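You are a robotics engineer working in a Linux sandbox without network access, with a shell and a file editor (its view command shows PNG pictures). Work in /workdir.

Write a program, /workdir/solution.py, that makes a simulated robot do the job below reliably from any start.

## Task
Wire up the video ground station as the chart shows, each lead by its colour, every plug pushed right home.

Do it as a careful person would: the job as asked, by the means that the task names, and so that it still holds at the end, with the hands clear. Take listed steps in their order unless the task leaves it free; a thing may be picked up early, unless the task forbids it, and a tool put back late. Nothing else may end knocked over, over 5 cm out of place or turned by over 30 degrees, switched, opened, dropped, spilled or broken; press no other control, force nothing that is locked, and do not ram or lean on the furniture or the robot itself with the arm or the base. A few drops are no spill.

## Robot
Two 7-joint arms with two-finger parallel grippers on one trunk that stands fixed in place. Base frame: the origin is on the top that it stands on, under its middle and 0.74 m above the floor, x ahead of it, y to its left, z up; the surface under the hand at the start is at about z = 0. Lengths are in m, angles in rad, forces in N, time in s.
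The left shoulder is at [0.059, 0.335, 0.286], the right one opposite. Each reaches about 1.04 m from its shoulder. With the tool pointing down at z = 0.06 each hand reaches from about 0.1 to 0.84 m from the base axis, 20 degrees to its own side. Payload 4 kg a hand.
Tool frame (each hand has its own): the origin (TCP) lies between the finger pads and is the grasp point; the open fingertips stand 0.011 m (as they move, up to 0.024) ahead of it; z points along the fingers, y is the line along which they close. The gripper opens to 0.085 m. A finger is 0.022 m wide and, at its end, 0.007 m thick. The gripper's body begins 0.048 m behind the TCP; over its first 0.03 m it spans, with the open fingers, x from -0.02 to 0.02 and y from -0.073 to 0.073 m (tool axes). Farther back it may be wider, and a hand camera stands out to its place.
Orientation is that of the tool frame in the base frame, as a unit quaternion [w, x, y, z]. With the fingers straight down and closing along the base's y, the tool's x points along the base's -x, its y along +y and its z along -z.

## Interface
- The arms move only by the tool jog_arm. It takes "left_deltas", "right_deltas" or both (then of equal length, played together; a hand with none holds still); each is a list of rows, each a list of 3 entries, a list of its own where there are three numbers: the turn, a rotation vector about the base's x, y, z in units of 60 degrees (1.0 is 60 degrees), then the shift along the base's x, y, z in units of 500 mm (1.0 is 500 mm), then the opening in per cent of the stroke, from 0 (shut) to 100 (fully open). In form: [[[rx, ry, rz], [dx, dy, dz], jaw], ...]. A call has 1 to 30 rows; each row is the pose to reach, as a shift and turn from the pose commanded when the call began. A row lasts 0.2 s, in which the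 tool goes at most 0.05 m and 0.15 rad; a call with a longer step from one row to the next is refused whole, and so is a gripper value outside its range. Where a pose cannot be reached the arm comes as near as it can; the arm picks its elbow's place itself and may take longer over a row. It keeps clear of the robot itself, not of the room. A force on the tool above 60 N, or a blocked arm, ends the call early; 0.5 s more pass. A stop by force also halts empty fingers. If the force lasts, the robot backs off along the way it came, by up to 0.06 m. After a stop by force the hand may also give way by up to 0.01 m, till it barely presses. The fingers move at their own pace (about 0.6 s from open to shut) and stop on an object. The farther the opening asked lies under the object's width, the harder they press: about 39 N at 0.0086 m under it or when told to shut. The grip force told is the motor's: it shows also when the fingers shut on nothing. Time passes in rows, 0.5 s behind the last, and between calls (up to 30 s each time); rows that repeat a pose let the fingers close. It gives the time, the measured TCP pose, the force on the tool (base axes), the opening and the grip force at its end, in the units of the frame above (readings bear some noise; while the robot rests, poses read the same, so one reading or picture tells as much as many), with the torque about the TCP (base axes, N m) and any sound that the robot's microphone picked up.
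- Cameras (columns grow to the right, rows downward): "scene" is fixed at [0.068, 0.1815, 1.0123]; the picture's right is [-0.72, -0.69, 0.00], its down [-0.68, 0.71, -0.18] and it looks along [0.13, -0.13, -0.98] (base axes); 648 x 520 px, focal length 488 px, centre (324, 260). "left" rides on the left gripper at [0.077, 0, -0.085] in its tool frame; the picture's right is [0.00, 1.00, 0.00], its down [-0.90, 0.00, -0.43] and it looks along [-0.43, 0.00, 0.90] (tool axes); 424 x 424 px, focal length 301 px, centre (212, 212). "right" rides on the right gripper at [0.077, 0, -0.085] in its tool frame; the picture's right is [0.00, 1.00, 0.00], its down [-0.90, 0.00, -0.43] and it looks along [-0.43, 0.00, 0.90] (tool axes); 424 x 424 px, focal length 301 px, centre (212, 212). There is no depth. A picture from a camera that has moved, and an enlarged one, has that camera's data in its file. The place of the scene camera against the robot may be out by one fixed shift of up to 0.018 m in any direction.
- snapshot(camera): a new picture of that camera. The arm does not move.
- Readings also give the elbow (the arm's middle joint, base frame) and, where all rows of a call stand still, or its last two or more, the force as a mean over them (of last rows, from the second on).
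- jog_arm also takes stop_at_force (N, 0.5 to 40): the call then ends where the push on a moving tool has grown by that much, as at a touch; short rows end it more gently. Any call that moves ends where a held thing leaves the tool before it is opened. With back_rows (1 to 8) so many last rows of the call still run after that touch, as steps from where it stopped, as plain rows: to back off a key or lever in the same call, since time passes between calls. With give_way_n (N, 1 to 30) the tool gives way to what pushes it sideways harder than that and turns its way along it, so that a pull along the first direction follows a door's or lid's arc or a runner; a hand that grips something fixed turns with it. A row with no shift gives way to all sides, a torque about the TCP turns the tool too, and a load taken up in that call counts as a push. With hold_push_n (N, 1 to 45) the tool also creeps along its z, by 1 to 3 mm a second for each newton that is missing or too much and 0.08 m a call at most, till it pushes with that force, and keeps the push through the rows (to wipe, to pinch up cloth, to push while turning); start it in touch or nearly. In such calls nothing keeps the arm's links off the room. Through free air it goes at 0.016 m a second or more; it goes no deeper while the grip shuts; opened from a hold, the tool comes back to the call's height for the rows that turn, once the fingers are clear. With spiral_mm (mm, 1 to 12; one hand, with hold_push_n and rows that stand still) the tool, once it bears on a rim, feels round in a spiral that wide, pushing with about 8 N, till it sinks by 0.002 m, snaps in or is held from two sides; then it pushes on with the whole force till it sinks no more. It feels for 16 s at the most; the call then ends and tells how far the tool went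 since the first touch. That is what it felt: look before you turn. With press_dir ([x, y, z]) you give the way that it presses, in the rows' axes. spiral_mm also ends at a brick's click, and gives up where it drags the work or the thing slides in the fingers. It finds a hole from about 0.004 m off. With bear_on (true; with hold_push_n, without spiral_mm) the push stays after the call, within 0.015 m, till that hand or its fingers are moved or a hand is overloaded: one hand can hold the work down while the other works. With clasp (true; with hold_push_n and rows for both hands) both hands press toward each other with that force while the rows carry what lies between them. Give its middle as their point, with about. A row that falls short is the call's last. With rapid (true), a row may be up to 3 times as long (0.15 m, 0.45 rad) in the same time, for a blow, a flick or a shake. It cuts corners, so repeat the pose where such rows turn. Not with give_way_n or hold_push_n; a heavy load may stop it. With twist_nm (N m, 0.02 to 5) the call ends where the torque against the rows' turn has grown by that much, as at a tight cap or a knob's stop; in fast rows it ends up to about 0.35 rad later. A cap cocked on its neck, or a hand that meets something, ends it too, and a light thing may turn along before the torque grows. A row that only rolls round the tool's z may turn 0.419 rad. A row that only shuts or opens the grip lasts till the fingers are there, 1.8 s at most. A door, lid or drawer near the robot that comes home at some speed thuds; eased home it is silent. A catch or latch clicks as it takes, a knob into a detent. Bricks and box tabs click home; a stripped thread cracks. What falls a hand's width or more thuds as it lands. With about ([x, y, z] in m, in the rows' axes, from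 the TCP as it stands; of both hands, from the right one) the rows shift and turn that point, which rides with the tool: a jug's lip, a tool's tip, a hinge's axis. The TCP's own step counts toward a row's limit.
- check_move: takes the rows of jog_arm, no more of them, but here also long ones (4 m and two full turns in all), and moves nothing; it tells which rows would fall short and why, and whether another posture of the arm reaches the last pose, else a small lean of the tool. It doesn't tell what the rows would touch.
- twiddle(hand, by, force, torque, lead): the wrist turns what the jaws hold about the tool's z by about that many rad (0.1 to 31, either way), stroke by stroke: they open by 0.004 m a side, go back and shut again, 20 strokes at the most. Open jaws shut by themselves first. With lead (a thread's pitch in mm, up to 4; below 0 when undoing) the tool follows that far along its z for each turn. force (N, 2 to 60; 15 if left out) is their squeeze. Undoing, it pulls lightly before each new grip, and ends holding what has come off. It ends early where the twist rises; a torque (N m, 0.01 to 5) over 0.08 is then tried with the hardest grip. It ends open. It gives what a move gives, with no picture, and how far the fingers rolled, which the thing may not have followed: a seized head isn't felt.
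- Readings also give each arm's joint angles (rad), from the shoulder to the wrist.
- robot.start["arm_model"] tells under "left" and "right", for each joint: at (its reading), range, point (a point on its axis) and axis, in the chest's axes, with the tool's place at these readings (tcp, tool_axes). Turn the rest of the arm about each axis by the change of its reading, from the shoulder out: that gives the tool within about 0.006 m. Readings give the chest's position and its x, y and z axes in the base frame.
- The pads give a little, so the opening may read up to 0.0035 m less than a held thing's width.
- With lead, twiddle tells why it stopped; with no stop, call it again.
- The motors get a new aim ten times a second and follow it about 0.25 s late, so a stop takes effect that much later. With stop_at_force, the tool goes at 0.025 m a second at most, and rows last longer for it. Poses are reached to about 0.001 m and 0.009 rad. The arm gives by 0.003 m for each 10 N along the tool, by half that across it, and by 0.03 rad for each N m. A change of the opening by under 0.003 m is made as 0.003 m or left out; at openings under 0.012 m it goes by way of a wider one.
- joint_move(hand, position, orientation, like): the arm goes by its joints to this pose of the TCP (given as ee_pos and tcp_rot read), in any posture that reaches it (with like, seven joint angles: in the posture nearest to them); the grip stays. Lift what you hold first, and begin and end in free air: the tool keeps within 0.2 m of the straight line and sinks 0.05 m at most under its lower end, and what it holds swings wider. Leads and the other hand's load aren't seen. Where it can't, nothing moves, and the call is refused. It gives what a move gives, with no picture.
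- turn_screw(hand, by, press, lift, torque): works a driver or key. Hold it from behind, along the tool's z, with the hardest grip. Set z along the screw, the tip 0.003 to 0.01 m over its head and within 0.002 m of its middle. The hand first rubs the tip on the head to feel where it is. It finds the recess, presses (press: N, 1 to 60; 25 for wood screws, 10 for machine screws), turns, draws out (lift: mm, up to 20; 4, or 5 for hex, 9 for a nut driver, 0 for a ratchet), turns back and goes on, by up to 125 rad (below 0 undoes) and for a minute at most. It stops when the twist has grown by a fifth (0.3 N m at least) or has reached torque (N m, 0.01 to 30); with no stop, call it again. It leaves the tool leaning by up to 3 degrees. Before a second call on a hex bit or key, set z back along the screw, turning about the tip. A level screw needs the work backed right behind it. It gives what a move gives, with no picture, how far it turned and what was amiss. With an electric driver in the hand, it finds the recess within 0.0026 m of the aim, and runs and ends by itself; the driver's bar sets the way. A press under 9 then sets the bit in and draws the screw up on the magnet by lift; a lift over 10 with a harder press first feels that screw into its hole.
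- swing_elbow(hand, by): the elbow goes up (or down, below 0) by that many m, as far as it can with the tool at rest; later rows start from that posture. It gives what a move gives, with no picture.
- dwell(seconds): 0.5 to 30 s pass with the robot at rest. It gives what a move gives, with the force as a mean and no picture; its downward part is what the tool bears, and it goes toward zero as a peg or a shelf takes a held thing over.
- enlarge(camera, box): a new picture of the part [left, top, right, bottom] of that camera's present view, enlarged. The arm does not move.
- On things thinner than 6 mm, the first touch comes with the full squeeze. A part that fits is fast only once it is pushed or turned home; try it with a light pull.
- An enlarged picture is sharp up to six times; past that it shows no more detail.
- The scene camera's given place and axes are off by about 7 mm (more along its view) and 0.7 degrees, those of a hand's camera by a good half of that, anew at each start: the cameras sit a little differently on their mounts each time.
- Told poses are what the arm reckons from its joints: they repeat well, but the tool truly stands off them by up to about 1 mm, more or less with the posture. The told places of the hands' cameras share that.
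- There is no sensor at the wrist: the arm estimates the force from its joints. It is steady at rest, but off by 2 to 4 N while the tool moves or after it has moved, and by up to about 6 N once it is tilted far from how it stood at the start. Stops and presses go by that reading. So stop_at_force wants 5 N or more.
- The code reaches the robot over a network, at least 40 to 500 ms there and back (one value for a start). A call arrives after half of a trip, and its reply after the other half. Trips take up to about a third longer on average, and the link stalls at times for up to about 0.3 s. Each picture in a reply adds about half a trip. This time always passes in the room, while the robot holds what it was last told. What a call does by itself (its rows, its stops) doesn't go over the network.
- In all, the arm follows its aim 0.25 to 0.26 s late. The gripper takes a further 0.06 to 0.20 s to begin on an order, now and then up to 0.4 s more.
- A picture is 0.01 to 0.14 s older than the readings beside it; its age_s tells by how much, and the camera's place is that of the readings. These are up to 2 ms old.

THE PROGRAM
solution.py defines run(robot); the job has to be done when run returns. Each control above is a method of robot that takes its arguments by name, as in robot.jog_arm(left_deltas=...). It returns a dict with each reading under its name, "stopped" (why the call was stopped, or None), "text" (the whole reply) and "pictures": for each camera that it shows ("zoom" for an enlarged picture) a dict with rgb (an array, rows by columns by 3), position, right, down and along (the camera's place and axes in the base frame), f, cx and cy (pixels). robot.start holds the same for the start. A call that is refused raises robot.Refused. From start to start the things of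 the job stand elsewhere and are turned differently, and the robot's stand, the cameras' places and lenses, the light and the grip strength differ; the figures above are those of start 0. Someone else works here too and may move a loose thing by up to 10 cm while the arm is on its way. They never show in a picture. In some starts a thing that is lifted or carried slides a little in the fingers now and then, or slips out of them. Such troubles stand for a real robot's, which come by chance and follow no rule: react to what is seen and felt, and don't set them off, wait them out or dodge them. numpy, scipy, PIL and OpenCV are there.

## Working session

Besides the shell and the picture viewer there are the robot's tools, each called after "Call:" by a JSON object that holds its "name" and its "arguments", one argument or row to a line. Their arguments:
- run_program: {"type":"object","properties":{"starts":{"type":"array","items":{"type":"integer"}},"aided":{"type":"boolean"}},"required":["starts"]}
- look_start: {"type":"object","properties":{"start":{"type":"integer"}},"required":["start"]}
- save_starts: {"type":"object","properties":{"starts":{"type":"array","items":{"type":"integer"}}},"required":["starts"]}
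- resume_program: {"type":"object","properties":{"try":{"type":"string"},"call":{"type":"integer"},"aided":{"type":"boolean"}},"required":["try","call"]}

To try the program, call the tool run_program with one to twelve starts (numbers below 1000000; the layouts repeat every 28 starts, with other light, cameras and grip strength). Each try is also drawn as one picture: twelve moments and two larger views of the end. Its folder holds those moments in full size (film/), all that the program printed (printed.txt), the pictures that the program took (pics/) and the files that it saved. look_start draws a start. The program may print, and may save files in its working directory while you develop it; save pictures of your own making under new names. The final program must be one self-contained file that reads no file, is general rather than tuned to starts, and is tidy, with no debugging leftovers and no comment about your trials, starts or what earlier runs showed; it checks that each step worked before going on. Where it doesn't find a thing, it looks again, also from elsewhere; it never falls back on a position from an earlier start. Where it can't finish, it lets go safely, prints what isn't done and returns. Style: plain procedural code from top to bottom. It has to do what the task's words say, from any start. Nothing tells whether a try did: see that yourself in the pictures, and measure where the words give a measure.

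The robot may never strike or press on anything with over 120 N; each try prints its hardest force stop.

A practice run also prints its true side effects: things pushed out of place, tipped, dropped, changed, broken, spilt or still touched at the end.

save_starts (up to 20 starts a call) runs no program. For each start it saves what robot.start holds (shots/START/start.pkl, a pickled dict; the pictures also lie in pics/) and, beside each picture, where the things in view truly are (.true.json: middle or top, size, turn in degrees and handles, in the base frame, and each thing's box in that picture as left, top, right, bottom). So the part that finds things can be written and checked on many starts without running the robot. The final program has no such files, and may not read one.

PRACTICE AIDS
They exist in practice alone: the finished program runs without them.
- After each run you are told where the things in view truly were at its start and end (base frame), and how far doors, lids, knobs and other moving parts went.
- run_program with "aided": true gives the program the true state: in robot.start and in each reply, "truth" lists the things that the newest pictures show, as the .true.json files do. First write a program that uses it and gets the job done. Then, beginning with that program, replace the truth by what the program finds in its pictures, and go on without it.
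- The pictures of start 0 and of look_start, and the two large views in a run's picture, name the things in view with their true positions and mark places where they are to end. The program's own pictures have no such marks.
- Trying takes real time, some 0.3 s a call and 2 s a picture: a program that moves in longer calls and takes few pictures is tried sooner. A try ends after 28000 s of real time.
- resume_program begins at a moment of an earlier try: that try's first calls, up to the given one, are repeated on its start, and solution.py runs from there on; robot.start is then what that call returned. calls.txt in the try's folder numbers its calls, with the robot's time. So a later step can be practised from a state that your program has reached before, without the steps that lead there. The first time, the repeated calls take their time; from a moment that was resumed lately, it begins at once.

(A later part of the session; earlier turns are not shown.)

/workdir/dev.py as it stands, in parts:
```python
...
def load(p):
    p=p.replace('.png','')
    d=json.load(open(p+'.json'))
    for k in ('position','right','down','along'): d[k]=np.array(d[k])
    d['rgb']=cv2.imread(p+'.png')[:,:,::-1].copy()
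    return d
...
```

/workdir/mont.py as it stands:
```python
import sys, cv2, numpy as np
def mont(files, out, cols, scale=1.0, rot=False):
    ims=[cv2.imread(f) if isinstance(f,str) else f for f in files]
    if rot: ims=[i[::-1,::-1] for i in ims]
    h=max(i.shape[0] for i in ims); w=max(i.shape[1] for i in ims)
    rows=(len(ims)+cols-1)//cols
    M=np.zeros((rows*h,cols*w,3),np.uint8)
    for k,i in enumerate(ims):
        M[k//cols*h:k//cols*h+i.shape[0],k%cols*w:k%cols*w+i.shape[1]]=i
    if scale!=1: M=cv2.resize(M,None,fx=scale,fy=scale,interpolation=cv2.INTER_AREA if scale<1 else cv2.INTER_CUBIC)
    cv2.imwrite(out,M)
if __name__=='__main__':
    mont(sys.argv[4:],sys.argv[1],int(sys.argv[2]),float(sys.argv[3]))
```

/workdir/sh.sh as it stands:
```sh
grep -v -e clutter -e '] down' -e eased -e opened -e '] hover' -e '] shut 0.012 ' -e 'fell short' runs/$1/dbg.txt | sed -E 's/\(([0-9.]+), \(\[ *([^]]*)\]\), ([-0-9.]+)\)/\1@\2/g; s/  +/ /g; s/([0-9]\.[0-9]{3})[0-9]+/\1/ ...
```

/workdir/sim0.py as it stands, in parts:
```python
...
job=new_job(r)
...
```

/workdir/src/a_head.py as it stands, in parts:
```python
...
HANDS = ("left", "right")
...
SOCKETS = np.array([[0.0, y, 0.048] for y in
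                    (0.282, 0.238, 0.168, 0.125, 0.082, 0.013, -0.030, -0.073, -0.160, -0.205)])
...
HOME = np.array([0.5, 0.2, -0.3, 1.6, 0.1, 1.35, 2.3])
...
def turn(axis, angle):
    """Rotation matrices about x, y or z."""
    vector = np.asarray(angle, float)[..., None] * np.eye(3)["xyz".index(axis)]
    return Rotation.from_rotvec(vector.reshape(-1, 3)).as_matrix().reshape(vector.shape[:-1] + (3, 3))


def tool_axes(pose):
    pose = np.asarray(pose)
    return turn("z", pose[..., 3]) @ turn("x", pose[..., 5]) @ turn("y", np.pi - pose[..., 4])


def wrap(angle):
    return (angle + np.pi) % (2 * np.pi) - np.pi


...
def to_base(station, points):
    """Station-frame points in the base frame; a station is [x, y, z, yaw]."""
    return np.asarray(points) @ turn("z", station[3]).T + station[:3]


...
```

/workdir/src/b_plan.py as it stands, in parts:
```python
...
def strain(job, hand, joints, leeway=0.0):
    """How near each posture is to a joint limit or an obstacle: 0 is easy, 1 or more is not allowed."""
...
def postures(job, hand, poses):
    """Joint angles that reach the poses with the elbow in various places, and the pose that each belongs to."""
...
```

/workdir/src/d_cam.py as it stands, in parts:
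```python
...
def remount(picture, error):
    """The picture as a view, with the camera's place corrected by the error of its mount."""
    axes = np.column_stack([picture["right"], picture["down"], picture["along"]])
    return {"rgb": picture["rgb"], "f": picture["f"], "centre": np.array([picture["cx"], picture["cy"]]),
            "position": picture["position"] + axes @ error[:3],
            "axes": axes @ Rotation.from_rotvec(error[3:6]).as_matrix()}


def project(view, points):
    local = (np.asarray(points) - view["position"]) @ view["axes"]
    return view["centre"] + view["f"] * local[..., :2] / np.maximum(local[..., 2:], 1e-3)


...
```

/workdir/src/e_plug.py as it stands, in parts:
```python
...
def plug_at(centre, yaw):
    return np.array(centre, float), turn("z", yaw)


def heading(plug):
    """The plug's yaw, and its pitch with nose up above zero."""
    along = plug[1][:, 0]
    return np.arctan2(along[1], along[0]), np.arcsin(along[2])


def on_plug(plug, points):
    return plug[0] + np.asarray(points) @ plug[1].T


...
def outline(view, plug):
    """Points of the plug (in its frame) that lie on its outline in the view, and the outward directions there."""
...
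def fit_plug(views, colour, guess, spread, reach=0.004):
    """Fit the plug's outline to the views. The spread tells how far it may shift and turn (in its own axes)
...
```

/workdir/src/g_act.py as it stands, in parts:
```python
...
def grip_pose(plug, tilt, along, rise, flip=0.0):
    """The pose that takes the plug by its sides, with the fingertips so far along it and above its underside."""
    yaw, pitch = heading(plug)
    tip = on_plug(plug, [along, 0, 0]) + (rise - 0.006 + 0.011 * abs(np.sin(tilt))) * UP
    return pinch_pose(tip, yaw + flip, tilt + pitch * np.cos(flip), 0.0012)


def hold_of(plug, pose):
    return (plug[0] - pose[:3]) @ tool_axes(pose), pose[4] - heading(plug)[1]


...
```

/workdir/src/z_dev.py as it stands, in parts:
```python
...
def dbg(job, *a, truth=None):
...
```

```bash
cd /workdir; bash sh.sh 012_start0 | grep -v -e 'push 0.0 .* snap' -e search -e 'measure .* 0.[89]' | cut -c1-150| head -75; echo ==========; bash sh.sh 012_start17 | grep -v -e 'push 0.0 .* snap' -e search -e 'measure .* 0.[89]' -e 'line_up.*tilt \(89\|90\|91\))'| cut -c1-150| head -70
```

```text
[31] plug_in green 8 32 False
[41] plug_in green 3 32 ('right', (0.21, -0.004, 0.001), 0.628)
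[48] line_up 0.7 [ 1.083 -0.469 0.068] [0.147 0.005] 0.96 [ 0. -0.011 0.6 ] ERR [ 0.6 0.3 -1. ] yaw -0.1 pitch -0.3 (tilt 90)
[66] plug_in green 8 32 ('left', (0.44, -0.004, 0.001), 0.753)
[73] line_up 0.75 [-0.04 -0.163 -0.301] [ 0.125 -0.171] 0.92 [ 0. -0.583 0.3 ] ERR [ 1.2 -0.3 -0.2] yaw -0.2 pitch 0.2 (tilt 90)
[90] plug_in red 0 32 ('right', (0.21, -0.004, 0.001), -0.066)
 # 96 jog_arm None | stopped in row 17 (right hand): the arm was blocked; the commanded pose is now the measured one
[96] TROUBLE red stopped in row 17 (right hand): the arm was blocked; the commanded pose is now the measured one
[109] plug_in red 0 32 ('right', (0.21, -0.009, 0.001), 0.103)
[116] line_up 0.76 [ 0.345 -0.121 -0.187] [ 0.146 -0.134] 0.76 [0. 0.317 0.002] ERR [ 0.5 -0.1 -0.1] yaw 0.2 pitch -0.0 (tilt 90)
[137] plug_in red 5 32 ('right', (0.21, -0.004, 0.001), -1.568)
[144] line_up 0.88 [2.692 0.174 0.733] [-0.073 0.565] 0.76 [ 0. 0.017 -0.321] ERR [-0.9 -0.1 -2.1] yaw 0.0 pitch -0.1 (tilt 90)
[173] plug_in orange 9 32 False
[180] plug_in orange 7 32 ('left', (0.21, -0.004, 0.001), -0.640)
[187] line_up 0.85 [ 0.555 -0.322 0.189] [-0.147 0.847] 0.71 [ 0. -0.584 0.298] ERR [ 0.2 0.1 -1.8] yaw 0.1 pitch -0.1 (tilt 91)
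[207] plug_in orange 9 0 False
[208] shift orange [-0.142 -0.16 0. ] 96 ('left', (0.0, 0.012, 0.001, 0.0))
[212] TROUBLE orange the fingers met something on the way down
[227] plug_in orange 9 0 False
[228] shift orange [-0.142 -0.157 0. ] 16 ('left', (0.0, 0.0, 0.001, 0.0))
[232] TROUBLE orange the fingers met something on the way down
[247] plug_in orange 9 0 False
[248] shift orange [-0.142 -0.157 0. ] 20 ('left', (0.0, 0.012, 0.001, 0.0))
[253] shut 0.012 [ 1.535 -0.445 2.83 -4.871 1.757 -2.247] [ 0.5 -0.2 6.3]
 # 254 jog_arm pop | 
[265] plug_in orange 9 0 False
[268] shift orange [-0.145 -0.175 0. ] 48 ('left', (0.3, 0.012, 0.004, 0.0))
[273] shut 0.012 [-0.02 -0.476 -0.286 -4.489 0.947 -0.432] [-1.4 0. 2. ]
 # 274 jog_arm pop | 
[287] plug_in white 6 32 False
[293] plug_in white 4 32 False
[297] shift white [-0.172 -0.028 0. ] 192 ('right', (0.0, 0.0, 0.001, 0.0))
[315] plug_in white 4 32 ('right', (0.21, -0.004, 0.001), 0.819)
[322] line_up 0.73 [ 0.321 -0.057 -0.082] [ 0.123 -0.162] 0.77 [0. 0. 0.] ERR [ 0.1 -0. -0.6] yaw -0.6 pitch 0.2 (tilt 90)
[330] drag white [-0.1 0.02 0. ] 0 False
[330] TROUBLE white no hand can get at the white lead
[332] drag white [-0.1 0.02 0. ] 0 False
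[332] TROUBLE white no hand can get at the white lead
[340] plug_in white 6 0 False
[340] shift white [-0.1 0.02 0. ] 0 False
[341] drag white [-0.1 0.02 0. ] 156 ('right', ([ 0.207, 0.006, 0.024, -1.144, 0. , 0. ]), 0.117)
[344] pinched 0.002 [1.4 2.7 7.3]
[370] plug_in yellow 1 32 False
[377] plug_in yellow 2 32 False
[377] shift yellow [-0.148 0.206 0. ] 192 False
[377] shift yellow [-0.163 0.167 0. ] 192 False
[380] drag yellow [-0.148 0.206 0. ] 156 ('right', ([ 0.265, -0.207, 0.026, 0.096, -0.35 , 0. ]), 0.487)
[383] pinched 0.002 [-2.4 -0.5 1.8]
[410] plug_in yellow 2 0 False
[416] measure yellow left 0.56 (([0.225, 0.292, 0.006]), ([114.644, 4.041])) ERR [ 98.4 -4.4 -10.5] yaw 179.6 pitch 4.0 (tilt 90)
[416] plug_in yellow 1 0 False
[420] shift yellow [-0.106 0.158 0. ] 116 ('right', (-0.3, 0.0, 0.004, 0.0))
[454] plug_in yellow 1 0 False
[454] shift yellow [-0.121 0.242 0. ] 0 False
[455] drag yellow [-0.121 0.242 0. ] 156 ('right', ([ 0.239, 0.225, 0.024, -1.247, 0. , 0. ]), -0.015)
[458] pinched 0.001 [-0.2 0.4 0.1]
[487] plug_in yellow 2 12 ('right', (0.21, -0.004, 0.001), -0.978)
[494] line_up 0.87 [1.371 0.236 0.28 ] [0.049 0.769] 0.96 [0. 0.315 0.6 ] ERR [ 0.5 0.3 -1. ] yaw 0.0 pitch 0.1 (tilt 91)
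[522] measure yellow left 0.51 (([0.33 , 0.187, 0.012]), ([-56.365, 0.723])) ERR [-41.3 -29.8 -36.4] yaw -56.4 pitch 0.7 (tilt 90)
[525] drag yellow [-0.142 0.233 0. ] 156 ('right', ([0.308, 0.218, 0.024, 2.36 , 0. , 0. ]), -0.215)
[528] pinched 0.001 [-1.2 -0.3 1.2]
 # 529 jog_arm pop | 
[553] plug_in orange 9 0 False
[554] shift orange [-0.139 -0.121 0. ] 20 ('left', (-0.3, 0.012, 0.004, 0.0))
[584] plug_in orange 9 0 False
[585] shift orange [-0.139 -0.154 0. ] 48 ('left', (-0.3, 0.0, 0.004, 0.0))
[615] plug_in orange 9 12 ('left', (0.44, -0.004, 0.004), 0.118)
[622] line_up 0.58 [ 0.344 -0.491 -0.013] [0.184 0.374] 0.23 [ 0. -0.6 0.003] ERR [-2.6 0. -3.3] yaw -0.8 pitch -0.1 (tilt 100)
[624] push 0.0 10.5 None [-0.4 1.1 1.5] 0.012
[625] TROUBLE orange the plug did not go in
[650] plug_in orange 9 0 False
[650] shift orange [-0.157 -0.061 0. ] 4 False
[651] drag orange [-0.157 -0.061 0. ] 156 ('left', ([ 0.221, -0.074, 0.024, 1.645, 0. , 0. ]), 0.034)
[654] pinched 0.002 [-0.7 -0.6 2.3]
[678] plug_in orange 9 0 False
==========
[31] plug_in green 8 32 False
[41] plug_in green 3 32 ('right', (0.21, -0.004, 0.001), 0.318)
[62] plug_in green 8 32 False
[63] shift green [-0.139 -0.019 0. ] 192 ('right', (0.3, 0.0, 0.001, 0.0))
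[80] plug_in green 8 0 False
[81] shift green [-0.139 -0.064 0. ] 24 ('right', (-0.3, 0.012, 0.004, 0.0))
[86] shut 0.012 [ 0.165 -0.006 0.462 -6.454 -1.558 -1.927] [-1.1 1.8 2.3]
[98] measure green right 0.62 (([ 0.252, -0.033, 0.01 ]), ([ -4.961, -10.856])) ERR [ 2. 1.2 -1.2] yaw 13.0 pitch -10.9 (tilt 79)
[98] plug_in green 8 0 False
[99] shift green [-0.139 -0.076 0. ] 24 ('right', (-0.3, 0.012, 0.004, 0.0))
[104] shut 0.0 [ 2.566 2.171 4.344 2.082 -0.468 4.869] [ 2. 3.2 11.5]
 # 105 jog_arm None | stopped in row 3 (right hand): the held thing left the tool; the commanded pose is now the measured one
[105] TROUBLE green stopped in row 3 (right hand): the held thing left the tool; the commanded pose is now the measured one
[115] plug_in green 8 0 False
[115] shift green [-0.139 -0.076 0. ] 8 False
[119] drag green [-0.139 -0.076 0. ] 84 ('left', ([ 0.179, -0.023, 0.024, 0.691, 0. , 0. ]), 1.176)
[122] pinched 0.006 [-1.2 -1.5 3.2]
[142] plug_in red 0 8 ('right', (0.21, -0.004, 0.001), 0.256)
[146] TROUBLE red the fingers met something on the way down
[160] plug_in red 0 16 False
[166] plug_in red 5 0 False
[168] shift red [-0.139 0.2 0. ] 152 ('right', (0.0, 0.0, 0.001, 0.0))
[186] plug_in red 0 32 ('right', (0.21, -0.004, 0.001), 0.470)
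[208] plug_in red 5 32 ('right', (0.21, -0.004, 0.001), -1.400)
[233] plug_in orange 9 16 ('left', (0.44, -0.004, 0.004), -0.184)
[238] shut 0.0 [ 0.014 0.349 0.778 0.554 -0.509 -1.907] [-0.5 -2.3 0.5]
[238] TROUBLE orange the fingers did not close on the plug alone
[260] plug_in orange 9 0 False
[266] plug_in orange 7 0 False
[266] shift orange [-0.139 -0.121 0. ] 0 False
[266] shift orange [-0.139 -0.073 0. ] 4 False
[269] drag orange [-0.139 -0.121 0. ] 156 ('right', ([ 0.126, 0.017, 0.026, 0.753, -0.35 , 0. ]), 1.774)
[272] pinched 0.002 [ 1.8 -1. 10.3]
[292] plug_in orange 9 32 ('left', (0.44, -0.004, 0.001), 1.356)
[314] plug_in orange 7 32 ('left', (0.21, -0.004, 0.001), 1.302)
[321] line_up 0.77 [-0.422 1.584 0.091] [-0.02 1.231] 0.73 [ 0. 0. -0.283] ERR [-1.4 -0.2 0.2] yaw 180.0 pitch -0.1 (tilt 95)
[337] plug_in white 6 32 False
[343] plug_in white 4 32 False
[343] shift white [-0.127 -0.025 0. ] 192 False
[343] shift white [-0.139 0.107 0. ] 192 False
[345] drag white [-0.127 -0.025 0. ] 156 ('right', ([ 0.241, 0.365, 0.026, -0.545, -0.35 , 0. ]), 0.534)
[348] pinched 0.001 [-0.5 0.2 1.5]
[364] plug_in white 4 4 ('left', (0.44, -0.004, 0.004), 1.378)
[371] line_up 0.71 [-1.57 1.569 -0.524] [-0.034 0.591] 0.72 [ 0. -0.297 0.015] ERR [ 1.1 -0.5 -0.1] yaw 0.2 pitch 0.1 (tilt 93)
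[386] plug_in white 6 12 ('left', (0.21, -0.004, 0.001), -0.494)
[412] plug_in yellow 1 32 False
[418] plug_in yellow 2 32 False
[419] shift yellow [-0.154 0.242 0. ] 192 ('left', (-0.3, 0.0, 0.001, 0.0))
[454] plug_in yellow 1 32 ('right', (0.21, -0.004, 0.001), 0.158)
[463] push 0.0 13.3 None [-1.3 -1.7 0.6] 0.012
[464] TROUBLE yellow the plug did not go in
[477] plug_in yellow 1 24 ('right', (0.21, -0.004, 0.004), 0.011)
[482] shut 0.012 [-0.309 0.519 -0.355 -6.344 0.869 -0.126] [-1.4 -1.1 2.3]
[484] line_up 0.81 [-0.004 0.544 -0.102] [-0.156 0.586] 0.91 [ 0. 0.302 -0.619] ERR [-0.4 -0.4 0.5] yaw -1.2 pitch -0.0 (tilt 93)
[486] push 0.0 15.4 None [-1.5 0.1 -0.3] 0.012
[487] TROUBLE yellow the plug did not go in
[500] plug_in yellow 1 28 ('right', (0.21, -0.004, 0.004), 0.049)
[505] shut 0.012 [-0.192 0.241 0.039 3.982 0.955 0.702] [-1.7 1.5 3. ]
[507] line_up 0.81 [-0.498 0.93 -0.075] [-0.12 0.828] 0.92 [ 0. 0.302 -0.6 ] ERR [ 0.3 -1.2 0.9] yaw -1.9 pitch -0.0 (tilt 95)
[509] push 0.0 14.7 None [-1.9 2.4 0.2] 0.012
[510] TROUBLE yellow the plug did not go in
[522] plug_in yellow 1 0 False
[529] plug_in yellow 2 4 ('right', (0.44, -0.004, 0.004), -1.274)
[562] measure green left 0.36 (([ 0.238, -0.047, 0.013]), ([80.023, 2.025])) ERR [-50.8 10.1 9.7] yaw 3.0 pitch 2.0 (tilt 87)
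[563] drag green [-0.178 -0.025 0. ] 156 ('left', ([ 0.29 , 0.079, 0.024, -2.867, 0. , 0. ]), 0.650)
[566] pinched 0.002 [-0.1 0.2 4.2]
 # 567 jog_arm pop, pop | 
[577] measure green left 0.7 (([0.258, 0.09 , 0.008]), ([-5.756, 1.578])) ERR [-1.4 1.6 -0.4] yaw 0.2 pitch 1.6 (tilt 90)
[577] plug_in green 8 0 False
[578] shift green [-0.121 -0.043 0. ] 24 ('left', (-0.3, 0.012, 0.001, 0.0))
```

```bash
cd /workdir; cat > vw.py <<'E'
import sys,pickle,cv2,numpy as np
from mont import mont
def pics(run,ns):
    L=pickle.load(open(f'/workdir/runs/{run}/log.pkl','rb')); out=[]
    for n in ns:
        k=n
        while not L[k][2].get('pictures'): k-=1
        im=cv2.imdecode(list(L[k][2]['pictures'].values())[0]['rgb'],1)[::-1,::-1,::-1].copy()
        cv2.putText(im,f'{run[4:]}:{k}',(4,18),0,0.6,(255,255,255),1); out.append(im)
    return out
if __name__=='__main__':
    ims=[]
    for a in sys.argv[3:]:
        run,ns=a.split(':'); ims+=pics(run,[int(x) for x in ns.split(',')])
    mont(ims,'/workdir/v/a.png',int(sys.argv[1]),float(sys.argv[2]))
E
python vw.py 5 0.85 012_start0:82,165,199,205,210,219,245,257,263,330 012_start17:74,78,92,96,227
```

```text
(no output)
```

View /workdir/v/a.png

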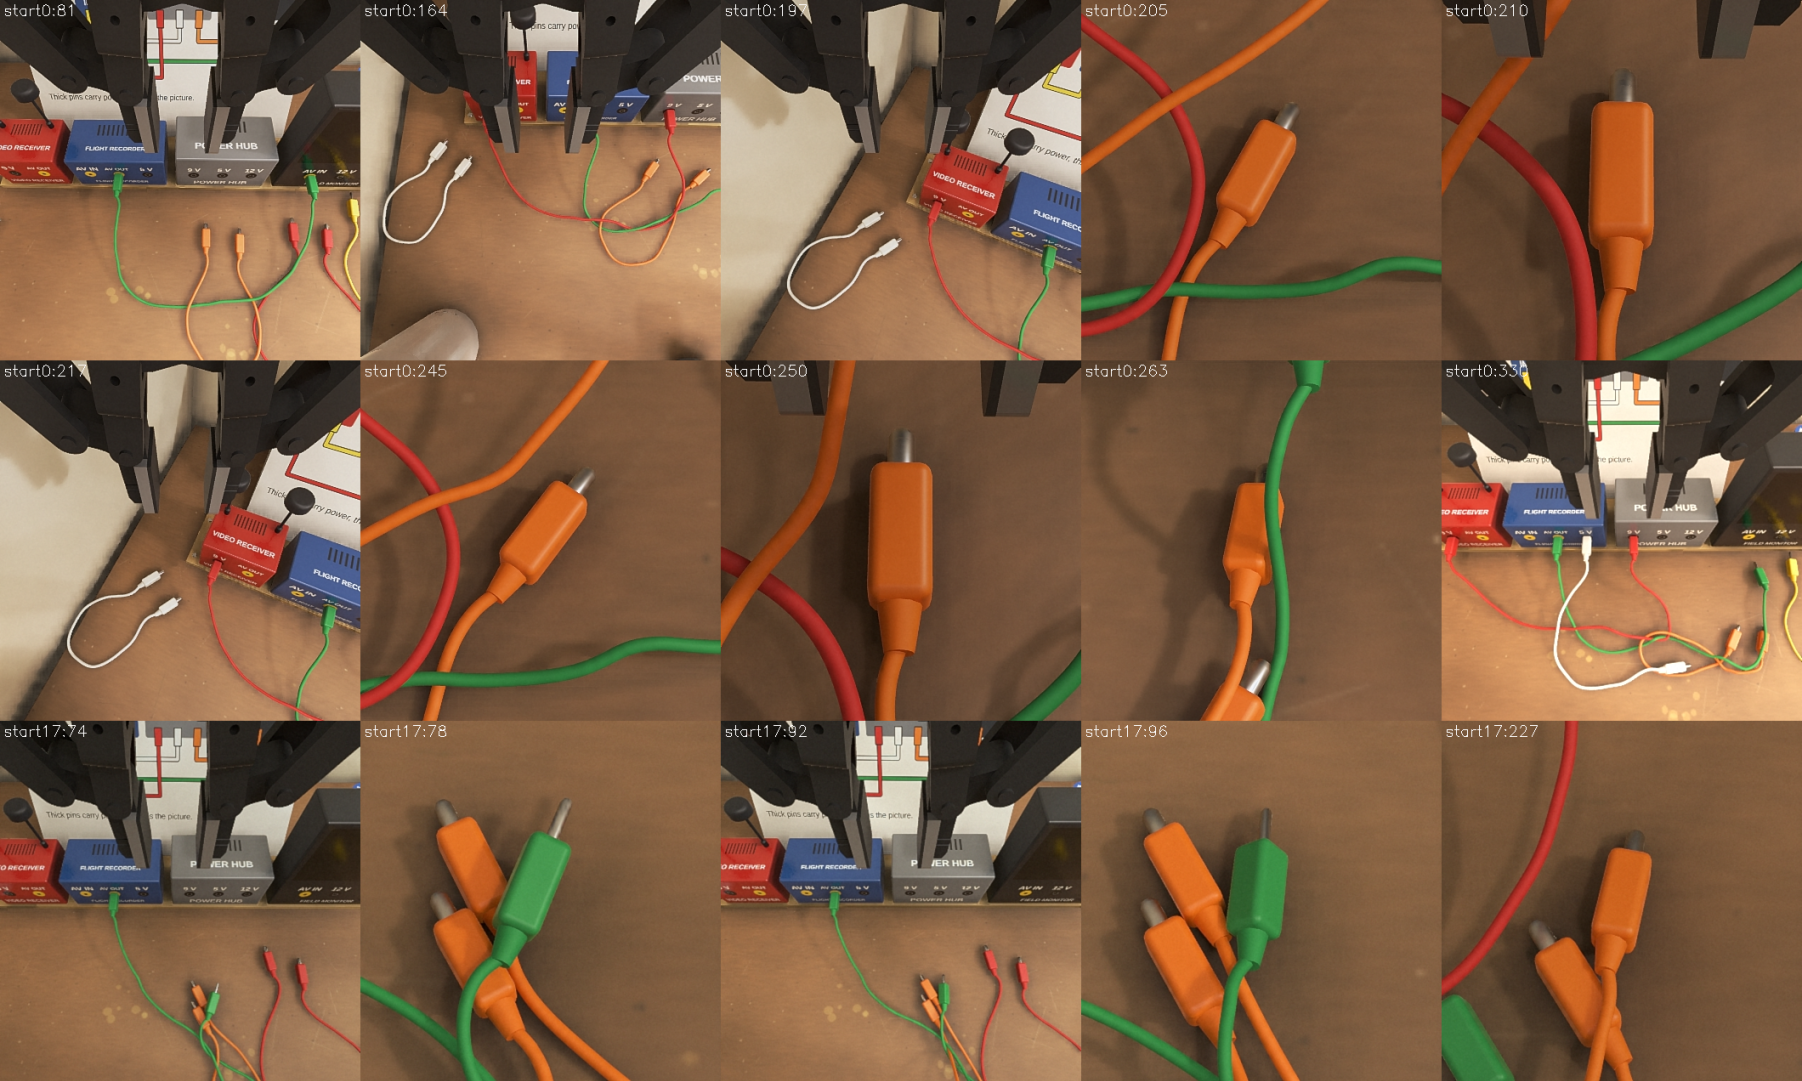

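```bash
cd /workdir; python vw.py 6 0.75 012_start3:44,111,134,233,263,180 012_start17:321,371,461,484,507 012_start0:622; grep -B8 -A1 -E '^\[(461|484)\] line_up' runs/012_start17/dbg.txt | grep -v clutter | cut -c1-170; grep -E '^\[(207|212|232|146)\]' runs/012_start0/dbg.txt runs/012_start17/dbg.txt -h | cut -c1-100
```

```text
[439] search yellow (-0.01, 0.36) [(0.99, ([-0.153,  0.242]), 0.2), (0.66, ([-0.222,  0.225]), -2.95), (0.62, ([-0.194,  0.23 ]), -2.75), (0.59, ([-0.194,  0.033]), -1.18
[441] search yellow (-0.22, 0.2) [(1.0, ([-0.153,  0.242]), 0.2), (0.66, ([-0.222,  0.225]), -2.95), (0.62, ([-0.19 ,  0.026]), 2.16), (0.62, ([-0.194,  0.23 ]), -2.75), 
[444] search yellow (-0.22, -0.15) [(1.0, ([-0.153,  0.242]), 0.2), (1.0, ([-0.184,  0.011]), -1.18), (0.71, ([-0.204,  0.051]), -0.59), (0.67, ([-0.248,  0.086]), 2.36),
[450] measure yellow left 0.97 (([0.236, 0.243, 0.007]), ([ 9.058, -0.468])) ERR [-0.4  1.7  0.5] yaw 0.1 pitch -0.5 (tilt 89)
[454] plug_in yellow 1 32 ('right', (0.21, -0.004, 0.0012), 0.15809806709873245)
[456] hover 1.0 [ 0.78  -1.522 -0.013] [-0.19  -0.011] ERR [0.4 0.2 0.5] yaw -0.1 pitch -0.5 (tilt 89)
[458] down [ 0.116  0.365 -0.192  2.165  1.289  0.116] [-3.8  1.2  1.6]
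[459] shut 0.012 [0.116 0.465 0.308 2.165 1.289 0.116] [-3.7  1.4  1.8]
[461] line_up 0.97 [-0.348  0.802 -0.482] [-0.253  0.234] 0.87 [ 0.     0.295 -0.596] ERR [ 0.1 -0.1  0.4] yaw -0.3 pitch -0.2 (tilt 90)
[463] push 0.0 13.3 None [-1.3 -1.7  0.6] 0.012
--
[477] plug_in yellow 1 24 ('right', (0.21, -0.004, 0.0042), 0.011359911818209972)
[479] hover 0.99 [ 0.359 -0.184 -0.01 ] [0.056 0.013] ERR [ 0.6  1.  -0.1] yaw 3.7 pitch -9.7 (tilt 81)
[481] down [-0.009  0.419 -0.155 -6.344  0.869 -0.126] [-1.4 -0.6  2.1]
[482] shut 0.0124 [-0.309  0.519 -0.355 -6.344  0.869 -0.126] [-1.4 -1.1  2.3]
[484] line_up 0.81 [-0.004  0.544 -0.102] [-0.156  0.586] 0.91 [ 0.     0.302 -0.619] ERR [-0.4 -0.4  0.5] yaw -1.2 pitch -0.0 (tilt 93)
[486] push 0.0 15.4 None [-1.5  0.1 -0.3] 0.012
[146] push 0.0 0.5 snap [-28.6  -3.7   4.1] 0.012
[207] measure orange left 0.91 (([ 0.291, -0.047,  0.006]), ([-26.805,  -0.095])) ERR [-0.4 -0.2 -0.
[207] clutter 0.21 -0.004 0.0012 47
[207] clutter 0.21 -0.004 0.0042 66
[207] clutter 0.21 -0.009 0.0012 65
[207] clutter 0.44 -0.004 0.0012 66
[207] clutter 0.44 -0.004 0.0042 79
[207] clutter 0.44 -0.009 0.0012 82
[207] clutter 0.61 -0.004 0.0012 79
[207] clutter 0.61 -0.004 0.0042 89
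[207] clutter 0.61 -0.009 0.0012 76
[207] plug_in orange 9 0 False
[212] down [ 1.05  -1.487  2.882 -0.29   5.524  0.92 ] [ 2.  -1.1  8.9]
[212] TROUBLE orange the fingers met something on the way down
[232] down [ 1.393 -1.131  2.991 -1.328 -2.05  -1.237] [1.6 0.2 7.1]
[232] TROUBLE orange the fingers met something on the way down
[146] down [-0.197  0.277  3.438  7.626  3.595  6.692] [-3.6 -1.7 10.4]
[146] TROUBLE red the fingers met something on the way down
[207] measure red right 0.97 (([ 0.268, -0.101,  0.006]), ([-80.25 ,  -0.008])) ERR [-0.1  0.1  0.1]
[212] down [ 0.042  0.031 -0.457  3.291  0.804  2.003] [-1.9  1.6  2.5]
```

View /workdir/v/a.png

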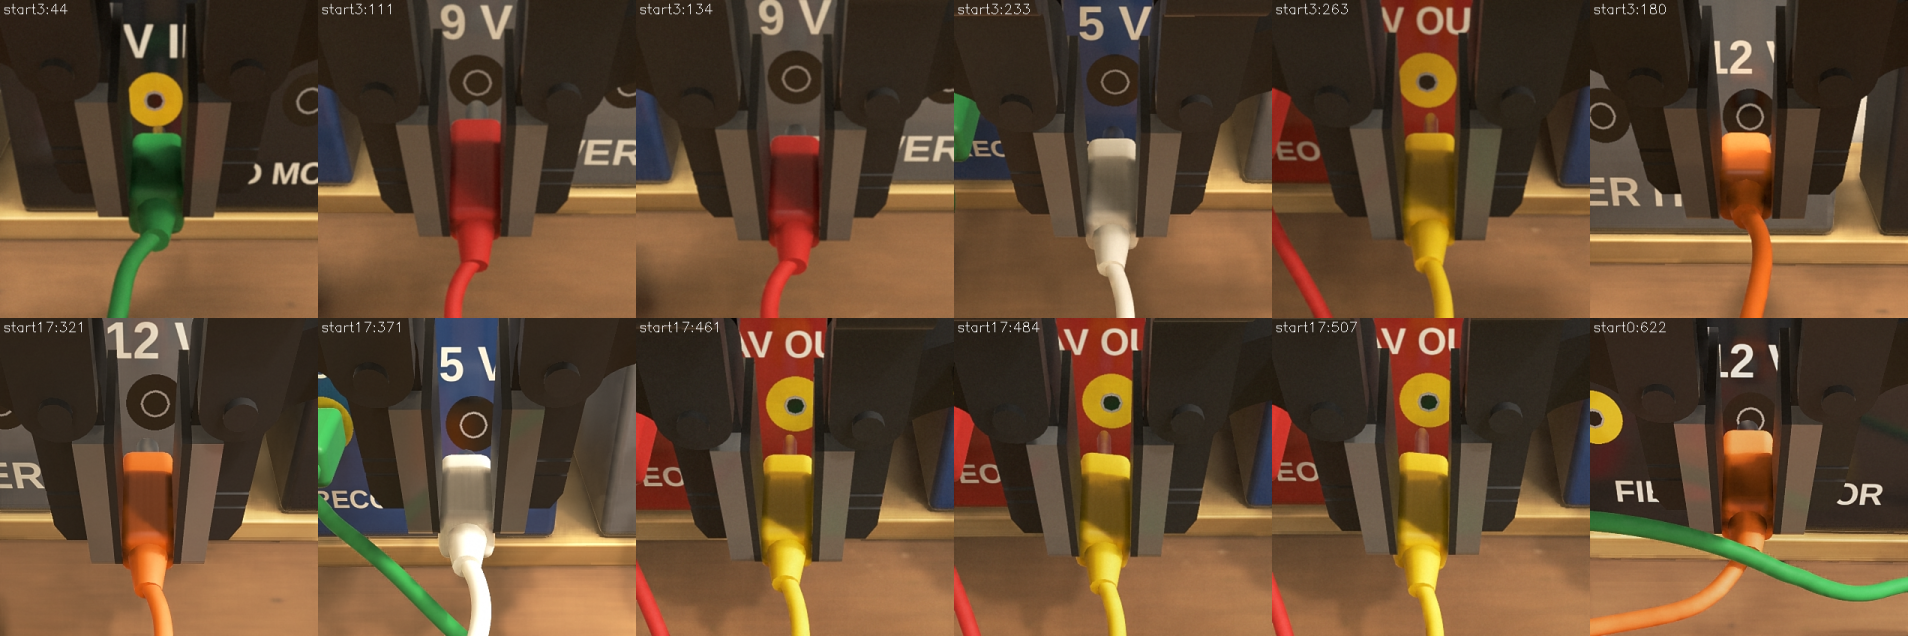

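```bash
cd /workdir; cat > calls.py <<'E'
import sys,pickle,numpy as np
L=pickle.load(open(f'/workdir/runs/{sys.argv[1]}/log.pkl','rb')); h=sys.argv[2]
for i in range(int(sys.argv[3]),int(sys.argv[4])+1):
    n,kw,r=L[i]; d=kw.get(h+'_deltas')
    if h+'_ee_pos' not in r: print(i,n); continue
    print(i,n[:5],d and (len(d),np.round(np.array(d[-1][1])*500).tolist(),d[-1][2]),r[h+'_ee_pos'],r[h+'_wrist_force'],r[h+'_width'],np.round(r[h+'_joint angles'],2).tolist(),r.get('heard') or '',(r['stopped'] or '')[:60])
E
python calls.py 012_start0 right 94 97; python calls.py 012_start7 right 404 410; python calls.py 012_start17 right 459 463; python vw.py 5 0.8 012_start7:393,397,402,411,425
```

```text
94 jog_a (4, [5.0, -0.0, -24.0], 28) [0.3075, -0.1382, 0.0268] [-1.1, 0.5, 1.4] 0.0239 [0.53, 0.61, -0.38, 2.43, 1.56, 0.38, 0.71]  
95 jog_a (1, [0.0, 0.0, 0.0], 0) [0.3075, -0.1383, 0.027] [-0.8, 0.2, 1.9] 0.012 [0.52, 0.61, -0.38, 2.43, 1.56, 0.38, 0.71]  
96 jog_a (26, [-39.0, 420.0, 60.0], 0) [0.2796, 0.0076, 0.0905] [4.9, -13.5, -3.1] 0.012 [0.81, 0.71, -0.65, 1.88, 0.85, 1.05, 1.12]  stopped in row 17 (right hand): the arm was blocked; the com
97 jog_a (1, [-9.0, 0.0, 0.0], 0) [0.2722, 0.0054, 0.0895] [6.5, -16.2, -4.1] 0.012 [0.83, 0.71, -0.65, 1.88, 0.84, 1.06, 1.1]  
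404 jog_a (4, [1.0, -0.0, -25.0], 28) [0.2974, -0.0837, 0.0247] [2.3, -0.4, 1.2] 0.024 [0.42, 0.68, -0.54, 2.2, 0.86, 0.46, 1.44]  
405 jog_a (1, [0.0, 0.0, 0.0], 0) [0.2974, -0.0833, 0.0253] [2.3, -0.6, 2.1] 0.012 [0.42, 0.68, -0.54, 2.2, 0.86, 0.46, 1.44]  
406 jog_a (6, [-41.0, 39.0, 52.0], 0) [0.2559, -0.045, 0.0773] [3.7, -0.8, -0.6] 0.012 [0.44, 0.6, -0.73, 2.14, 0.68, 0.65, 1.5]  
407 jog_a (6, [0.0, 0.0, -50.0], 0) [0.2556, -0.0444, 0.0277] [3.7, -0.4, 0.9] 0.012 [0.54, 0.7, -0.59, 2.17, 0.82, 0.5, 1.37]  
408 jog_a (1, [0.0, 0.0, 0.0], 28) [0.2557, -0.0445, 0.0268] [1.6, 0.3, 0.2] 0.024 [0.55, 0.7, -0.58, 2.17, 0.83, 0.5, 1.37]  
409 jog_a (4, [1.0, 6.0, 123.0], 28) [0.2611, -0.0417, 0.1473] [13.1, -2.9, -9.1] 0.024 [0.3, 0.48, -0.9, 2.04, 0.51, 0.85, 1.65]  
410 joint None [0.2955, 0.0318, 0.3016] [0.5, -0.5, -0.5] 0.024 [0.37, 0.46, -0.97, 1.49, 0.38, 1.39, 1.79] pop 
459 jog_a (1, [0.0, 0.0, 0.0], 0) [0.2284, 0.241, 0.0274] [-3.7, 1.4, 1.8] 0.012 [1.31, 0.93, -0.12, 1.37, 0.4, 0.82, 1.64]  
460 jog_a (12, [110.0, -2.0, 42.0], 0) [0.339, 0.2389, 0.0692] [-1.2, 0.5, 0.4] 0.012 [1.15, 0.94, -0.12, 1.18, 0.35, 0.98, 1.73]  
461 enlarge
462 jog_a (2, [12.0, 0.0, -1.0], 0) [0.3505, 0.2392, 0.0683] [-2.8, 1.3, 1.1] 0.012 [1.14, 0.95, -0.11, 1.16, 0.36, 0.98, 1.74]  
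463 jog_a (18, [34.0, -0.0, 0.0], 0) [0.3553, 0.2384, 0.069] [-1.3, -1.7, 0.6] 0.012 [1.13, 0.96, -0.11, 1.14, 0.34, 1.0, 1.77]  stopped in row 15 (right hand): the force on the tool change
```

View /workdir/v/a.png

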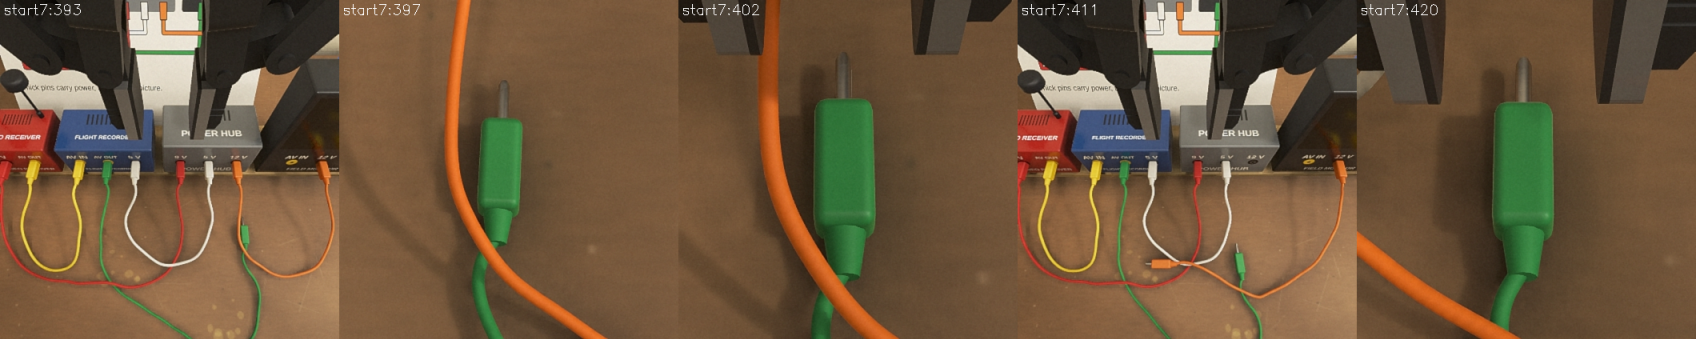

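```bash
cd /workdir; cat > jl.py <<'E'
from sim0 import *
from mont import *
import glob,sim0
def load(run):
    L=pickle.load(open(f'/workdir/runs/{run}/log.pkl','rb')); J=pickle.load(open(f'/workdir/runs/{run}/jobs.pkl','rb'))
    T=open(f'/workdir/runs/{run}/dbg.txt').read().split('\n'); T=[t for t in T if t.startswith('[')]
    return L,[j+(t,) for j,t in zip(J,T)]
def view_at(L,n,j,tables,back=0):
    while not L[n][2].get('pictures') or back>0:
        back-=bool(L[n][2].get('pictures')); n-=1
    p=dict(list(L[n][2]['pictures'].values())[0]); p['rgb']=cv2.imdecode(p['rgb'],1)
    return dict(remount(p,j['mounts'][j['hand']]),table=tables[j['hand']],truth=L[n][2].get('truth'))
def tplug(t):
    a=turn('z',np.radians(t['yaw']+90))@turn('y',-np.radians(t['tilt']-90)); p=(np.array(t['centre']),a)
    return on_plug(p,[-0.0025*('video' in t['name']),0,0]),a
def nearest(v,p):
    t=min([t for t in v['truth'] if 'plug' in t['name']],key=lambda t:np.linalg.norm(p[0]-t['centre'])); return t
def draw(v,plug,im=None,c=(255,0,0)):
    im=v['rgb'][:,:,::-1].copy() if im is None else im; P,N,s=outline(v,plug)
    for u in project(v,on_plug(plug,P)): cv2.circle(im,tuple((u*16-8).astype(int)),12,c,-1,cv2.LINE_AA,4)
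    return im
def allruns(pat): return [d.split('/')[-1] for d in sorted(glob.glob('/workdir/runs/'+pat))]
E
cat > ev3.py <<'E'
from jl import *
import sys
R=[];ims=[]
for run in allruns(sys.argv[1]):
    L,J=load(run)
    for n,k,j,tb,plug,txt in J:
        if k!='line_up': continue
        v=view_at(L,n,j,tb); t=nearest(v,plug); col=t['name'].split()[0]
        if abs(wrap(np.radians(t['yaw']+90)-heading(plug)[0]))>1: continue
        q=tplug(t); row=[run[9:],n,col[0],t['tilt']-90-np.degrees(heading(plug)[1]),*(1000*(q[0]-plug[0]))[[0,2]]]
        for sp in ([0.003,0.001,0.001,0.02,0.15,0.01],[0.003,0.001,0.003,0.02,0.15,0.01]):
            s,(sh,)=fit_plug([v],col,plug,sp,0.003)
            row+=[np.degrees(heading(s)[1]-heading(plug)[1]),*(1000*(s[0]-plug[0]))[[0,2]],sh]
        R.append(row)
        if abs(row[3])>2.5 or abs(row[3]-row[6])>4: ims.append(draw(v,s))
A=np.array([r[3:] for r in R])
for r in R:
    if abs(r[3])>2.5 or abs(r[3]-r[6])>3: print(r[:3],np.round(r[3:],1))
ok=abs(A[:,0])<2.5; print(ok.sum(),A[ok].mean(0),A[ok].std(0))
mont(ims[:12],'v/a.png',6,0.75,rot=True)
E
python ev3.py '012_*'
cat > reach2.py <<'E'
from sim0 import *
job['joints']={h:HOME for h in HANDS}
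def ok(hand,poses):
    poses=np.array(poses); jn,wh=postures(job,hand,poses); out=np.zeros(len(poses),bool)
    if len(wh): out[wh[strain(job,hand,jn)<1]]=True
    return out
for st in ([0.39,0,0,0],[0.34,0.05,0,0]):
    job['station']=np.array(st,float); print(st)
    for hand in HANDS:
        for tilt in (0.21,0.44):
            g=grip_pose(plug_at([0,0,0.006],0),tilt,-0.004,0.0012); hold=hold_of(plug_at([0,0,0.006],0),g); s=''
            for i in range(10):
                P=[]
                for roll in (-0.5,-0.25,0,0.25,0.5):
                    a=np.array([0,tilt,roll]); P+=[np.r_[to_base(job['station'],SOCKETS[i]+[d,0,0])-tool_axes(np.r_[0,0,0,a])@hold[0],a] for d in (-0.014,-0.08)]
                s+=''.join('#' if x else '.' for x in ok(hand,P).reshape(5,2).all(1))+' '
            print(hand[0],tilt,s)
    for x in (-0.04,-0.08,-0.12,-0.16,-0.2):
        s=''
        for tilt in (0.21,0.44):
            P=[grip_pose(plug_at(to_base(job['station'],[x,y,0.006]),0),tilt,-0.004,0.0012) for y in np.arange(0.4,-0.36,-0.025)]
            s+=''.join('.lrB'[a+2*b] for a,b in zip(ok('left',P),ok('right',P)))+'   '
        print(x,s)
E
python reach2.py
```

```text
['0', 144, 'r'] [0.1 0.9 2.1 3.1 3.3 0.1 0.9 3.  3.  0.3 0.9]
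['0', 622, 'o'] [10.1  2.6  3.3  2.9  0.2 -0.2  0.6  3.1  1.  -0.7  0.6]
['17', 371, 'w'] [ 2.9 -1.1  0.1  2.  -1.8 -0.5  0.8  2.5 -0.6 -1.2  0.8]
['17', 484, 'y'] [ 3.   0.4 -0.7  3.8  0.2 -0.4  0.9  4.5  1.4 -1.5  0.9]
['17', 507, 'y'] [ 5.  -0.3 -1.1  5.5 -0.2 -0.4  0.9  6.5  1.  -1.6  0.9]
['3', 111, 'r'] [ 9.9  1.6  2.4 14.5  4.2  0.4  0.9 13.5  3.2  1.3  0.9]
37 [ 0.091  0.529  0.244  0.575  0.857 -0.188  0.823  0.926  1.418 -0.67   0.823] [0.519 1.192 0.948 1.503 0.936 0.219 0.084 1.604 0.742 0.759 0.082]
[0.39, 0, 0, 0]
l 0.21 ....# ....# ...## ..### ..### .#### ####. ###.. ..... ..... 
l 0.44 ..... ..... ....# ...## ..### ..### .#### ##### .###. .###. 
r 0.21 ..### .#### ##### ##### ##### ####. ####. ###.. ..... ..... 
r 0.44 .###. .###. .###. .#### ##### ####. ###.. ###.. ##... #.... 
-0.04 ..rrrrrrrrBBBBBBBBBBBBBllllll..   .rrrrrrrrrrrBBBBBBBBBllllllll..   
-0.08 ..rrrrrrrrrBBBBBBBBBBBlllllll..   .......rrrrrrBBBBBBBllllll.....   
-0.12 .rrrrrrrrrrrrBBBBBBBlllllllll..   ........rrrrrrBBBBBllllll......   
-0.16 .......rrrrrrBBBBBBBllllll.....   ........rrrrrr.....llllll......   
-0.2 ........rrrrr.......lllll......   ........rrr...........lll......   
[0.34, 0.05, 0, 0]
l 0.21 ..... ..... ....# ...## ...## ..### .###. .##.. ..... ..... 
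l 0.44 ..... ..... ..... ....# ...## ..### ..### .#### .###. .##.. 
r 0.21 ..### ..### .#### ##### ##### ##### ####. ###.. ..... ..... 
r 0.44 ..... ..... ..##. ..##. .###. ####. ####. ###.. ##... #.... 
-0.04 ...rrrrrrrrrrrBBBBBBBBBllllll..   .........rrrrrrBBBBBBBllllll...   
-0.08 ...rrrrrrrrrrrrBBBBBBBlllllll..   ..........rrrrrrBBBBBllllll....   
-0.12 .........rrrrrrBBBBBBBllllll...   ..........rrrrr.......lllll....   
-0.16 ..........rrrrr.......lllll....   ..........rrr............ll....   
-0.2 ..........rrrrr.......lllll....   ...............................   
```

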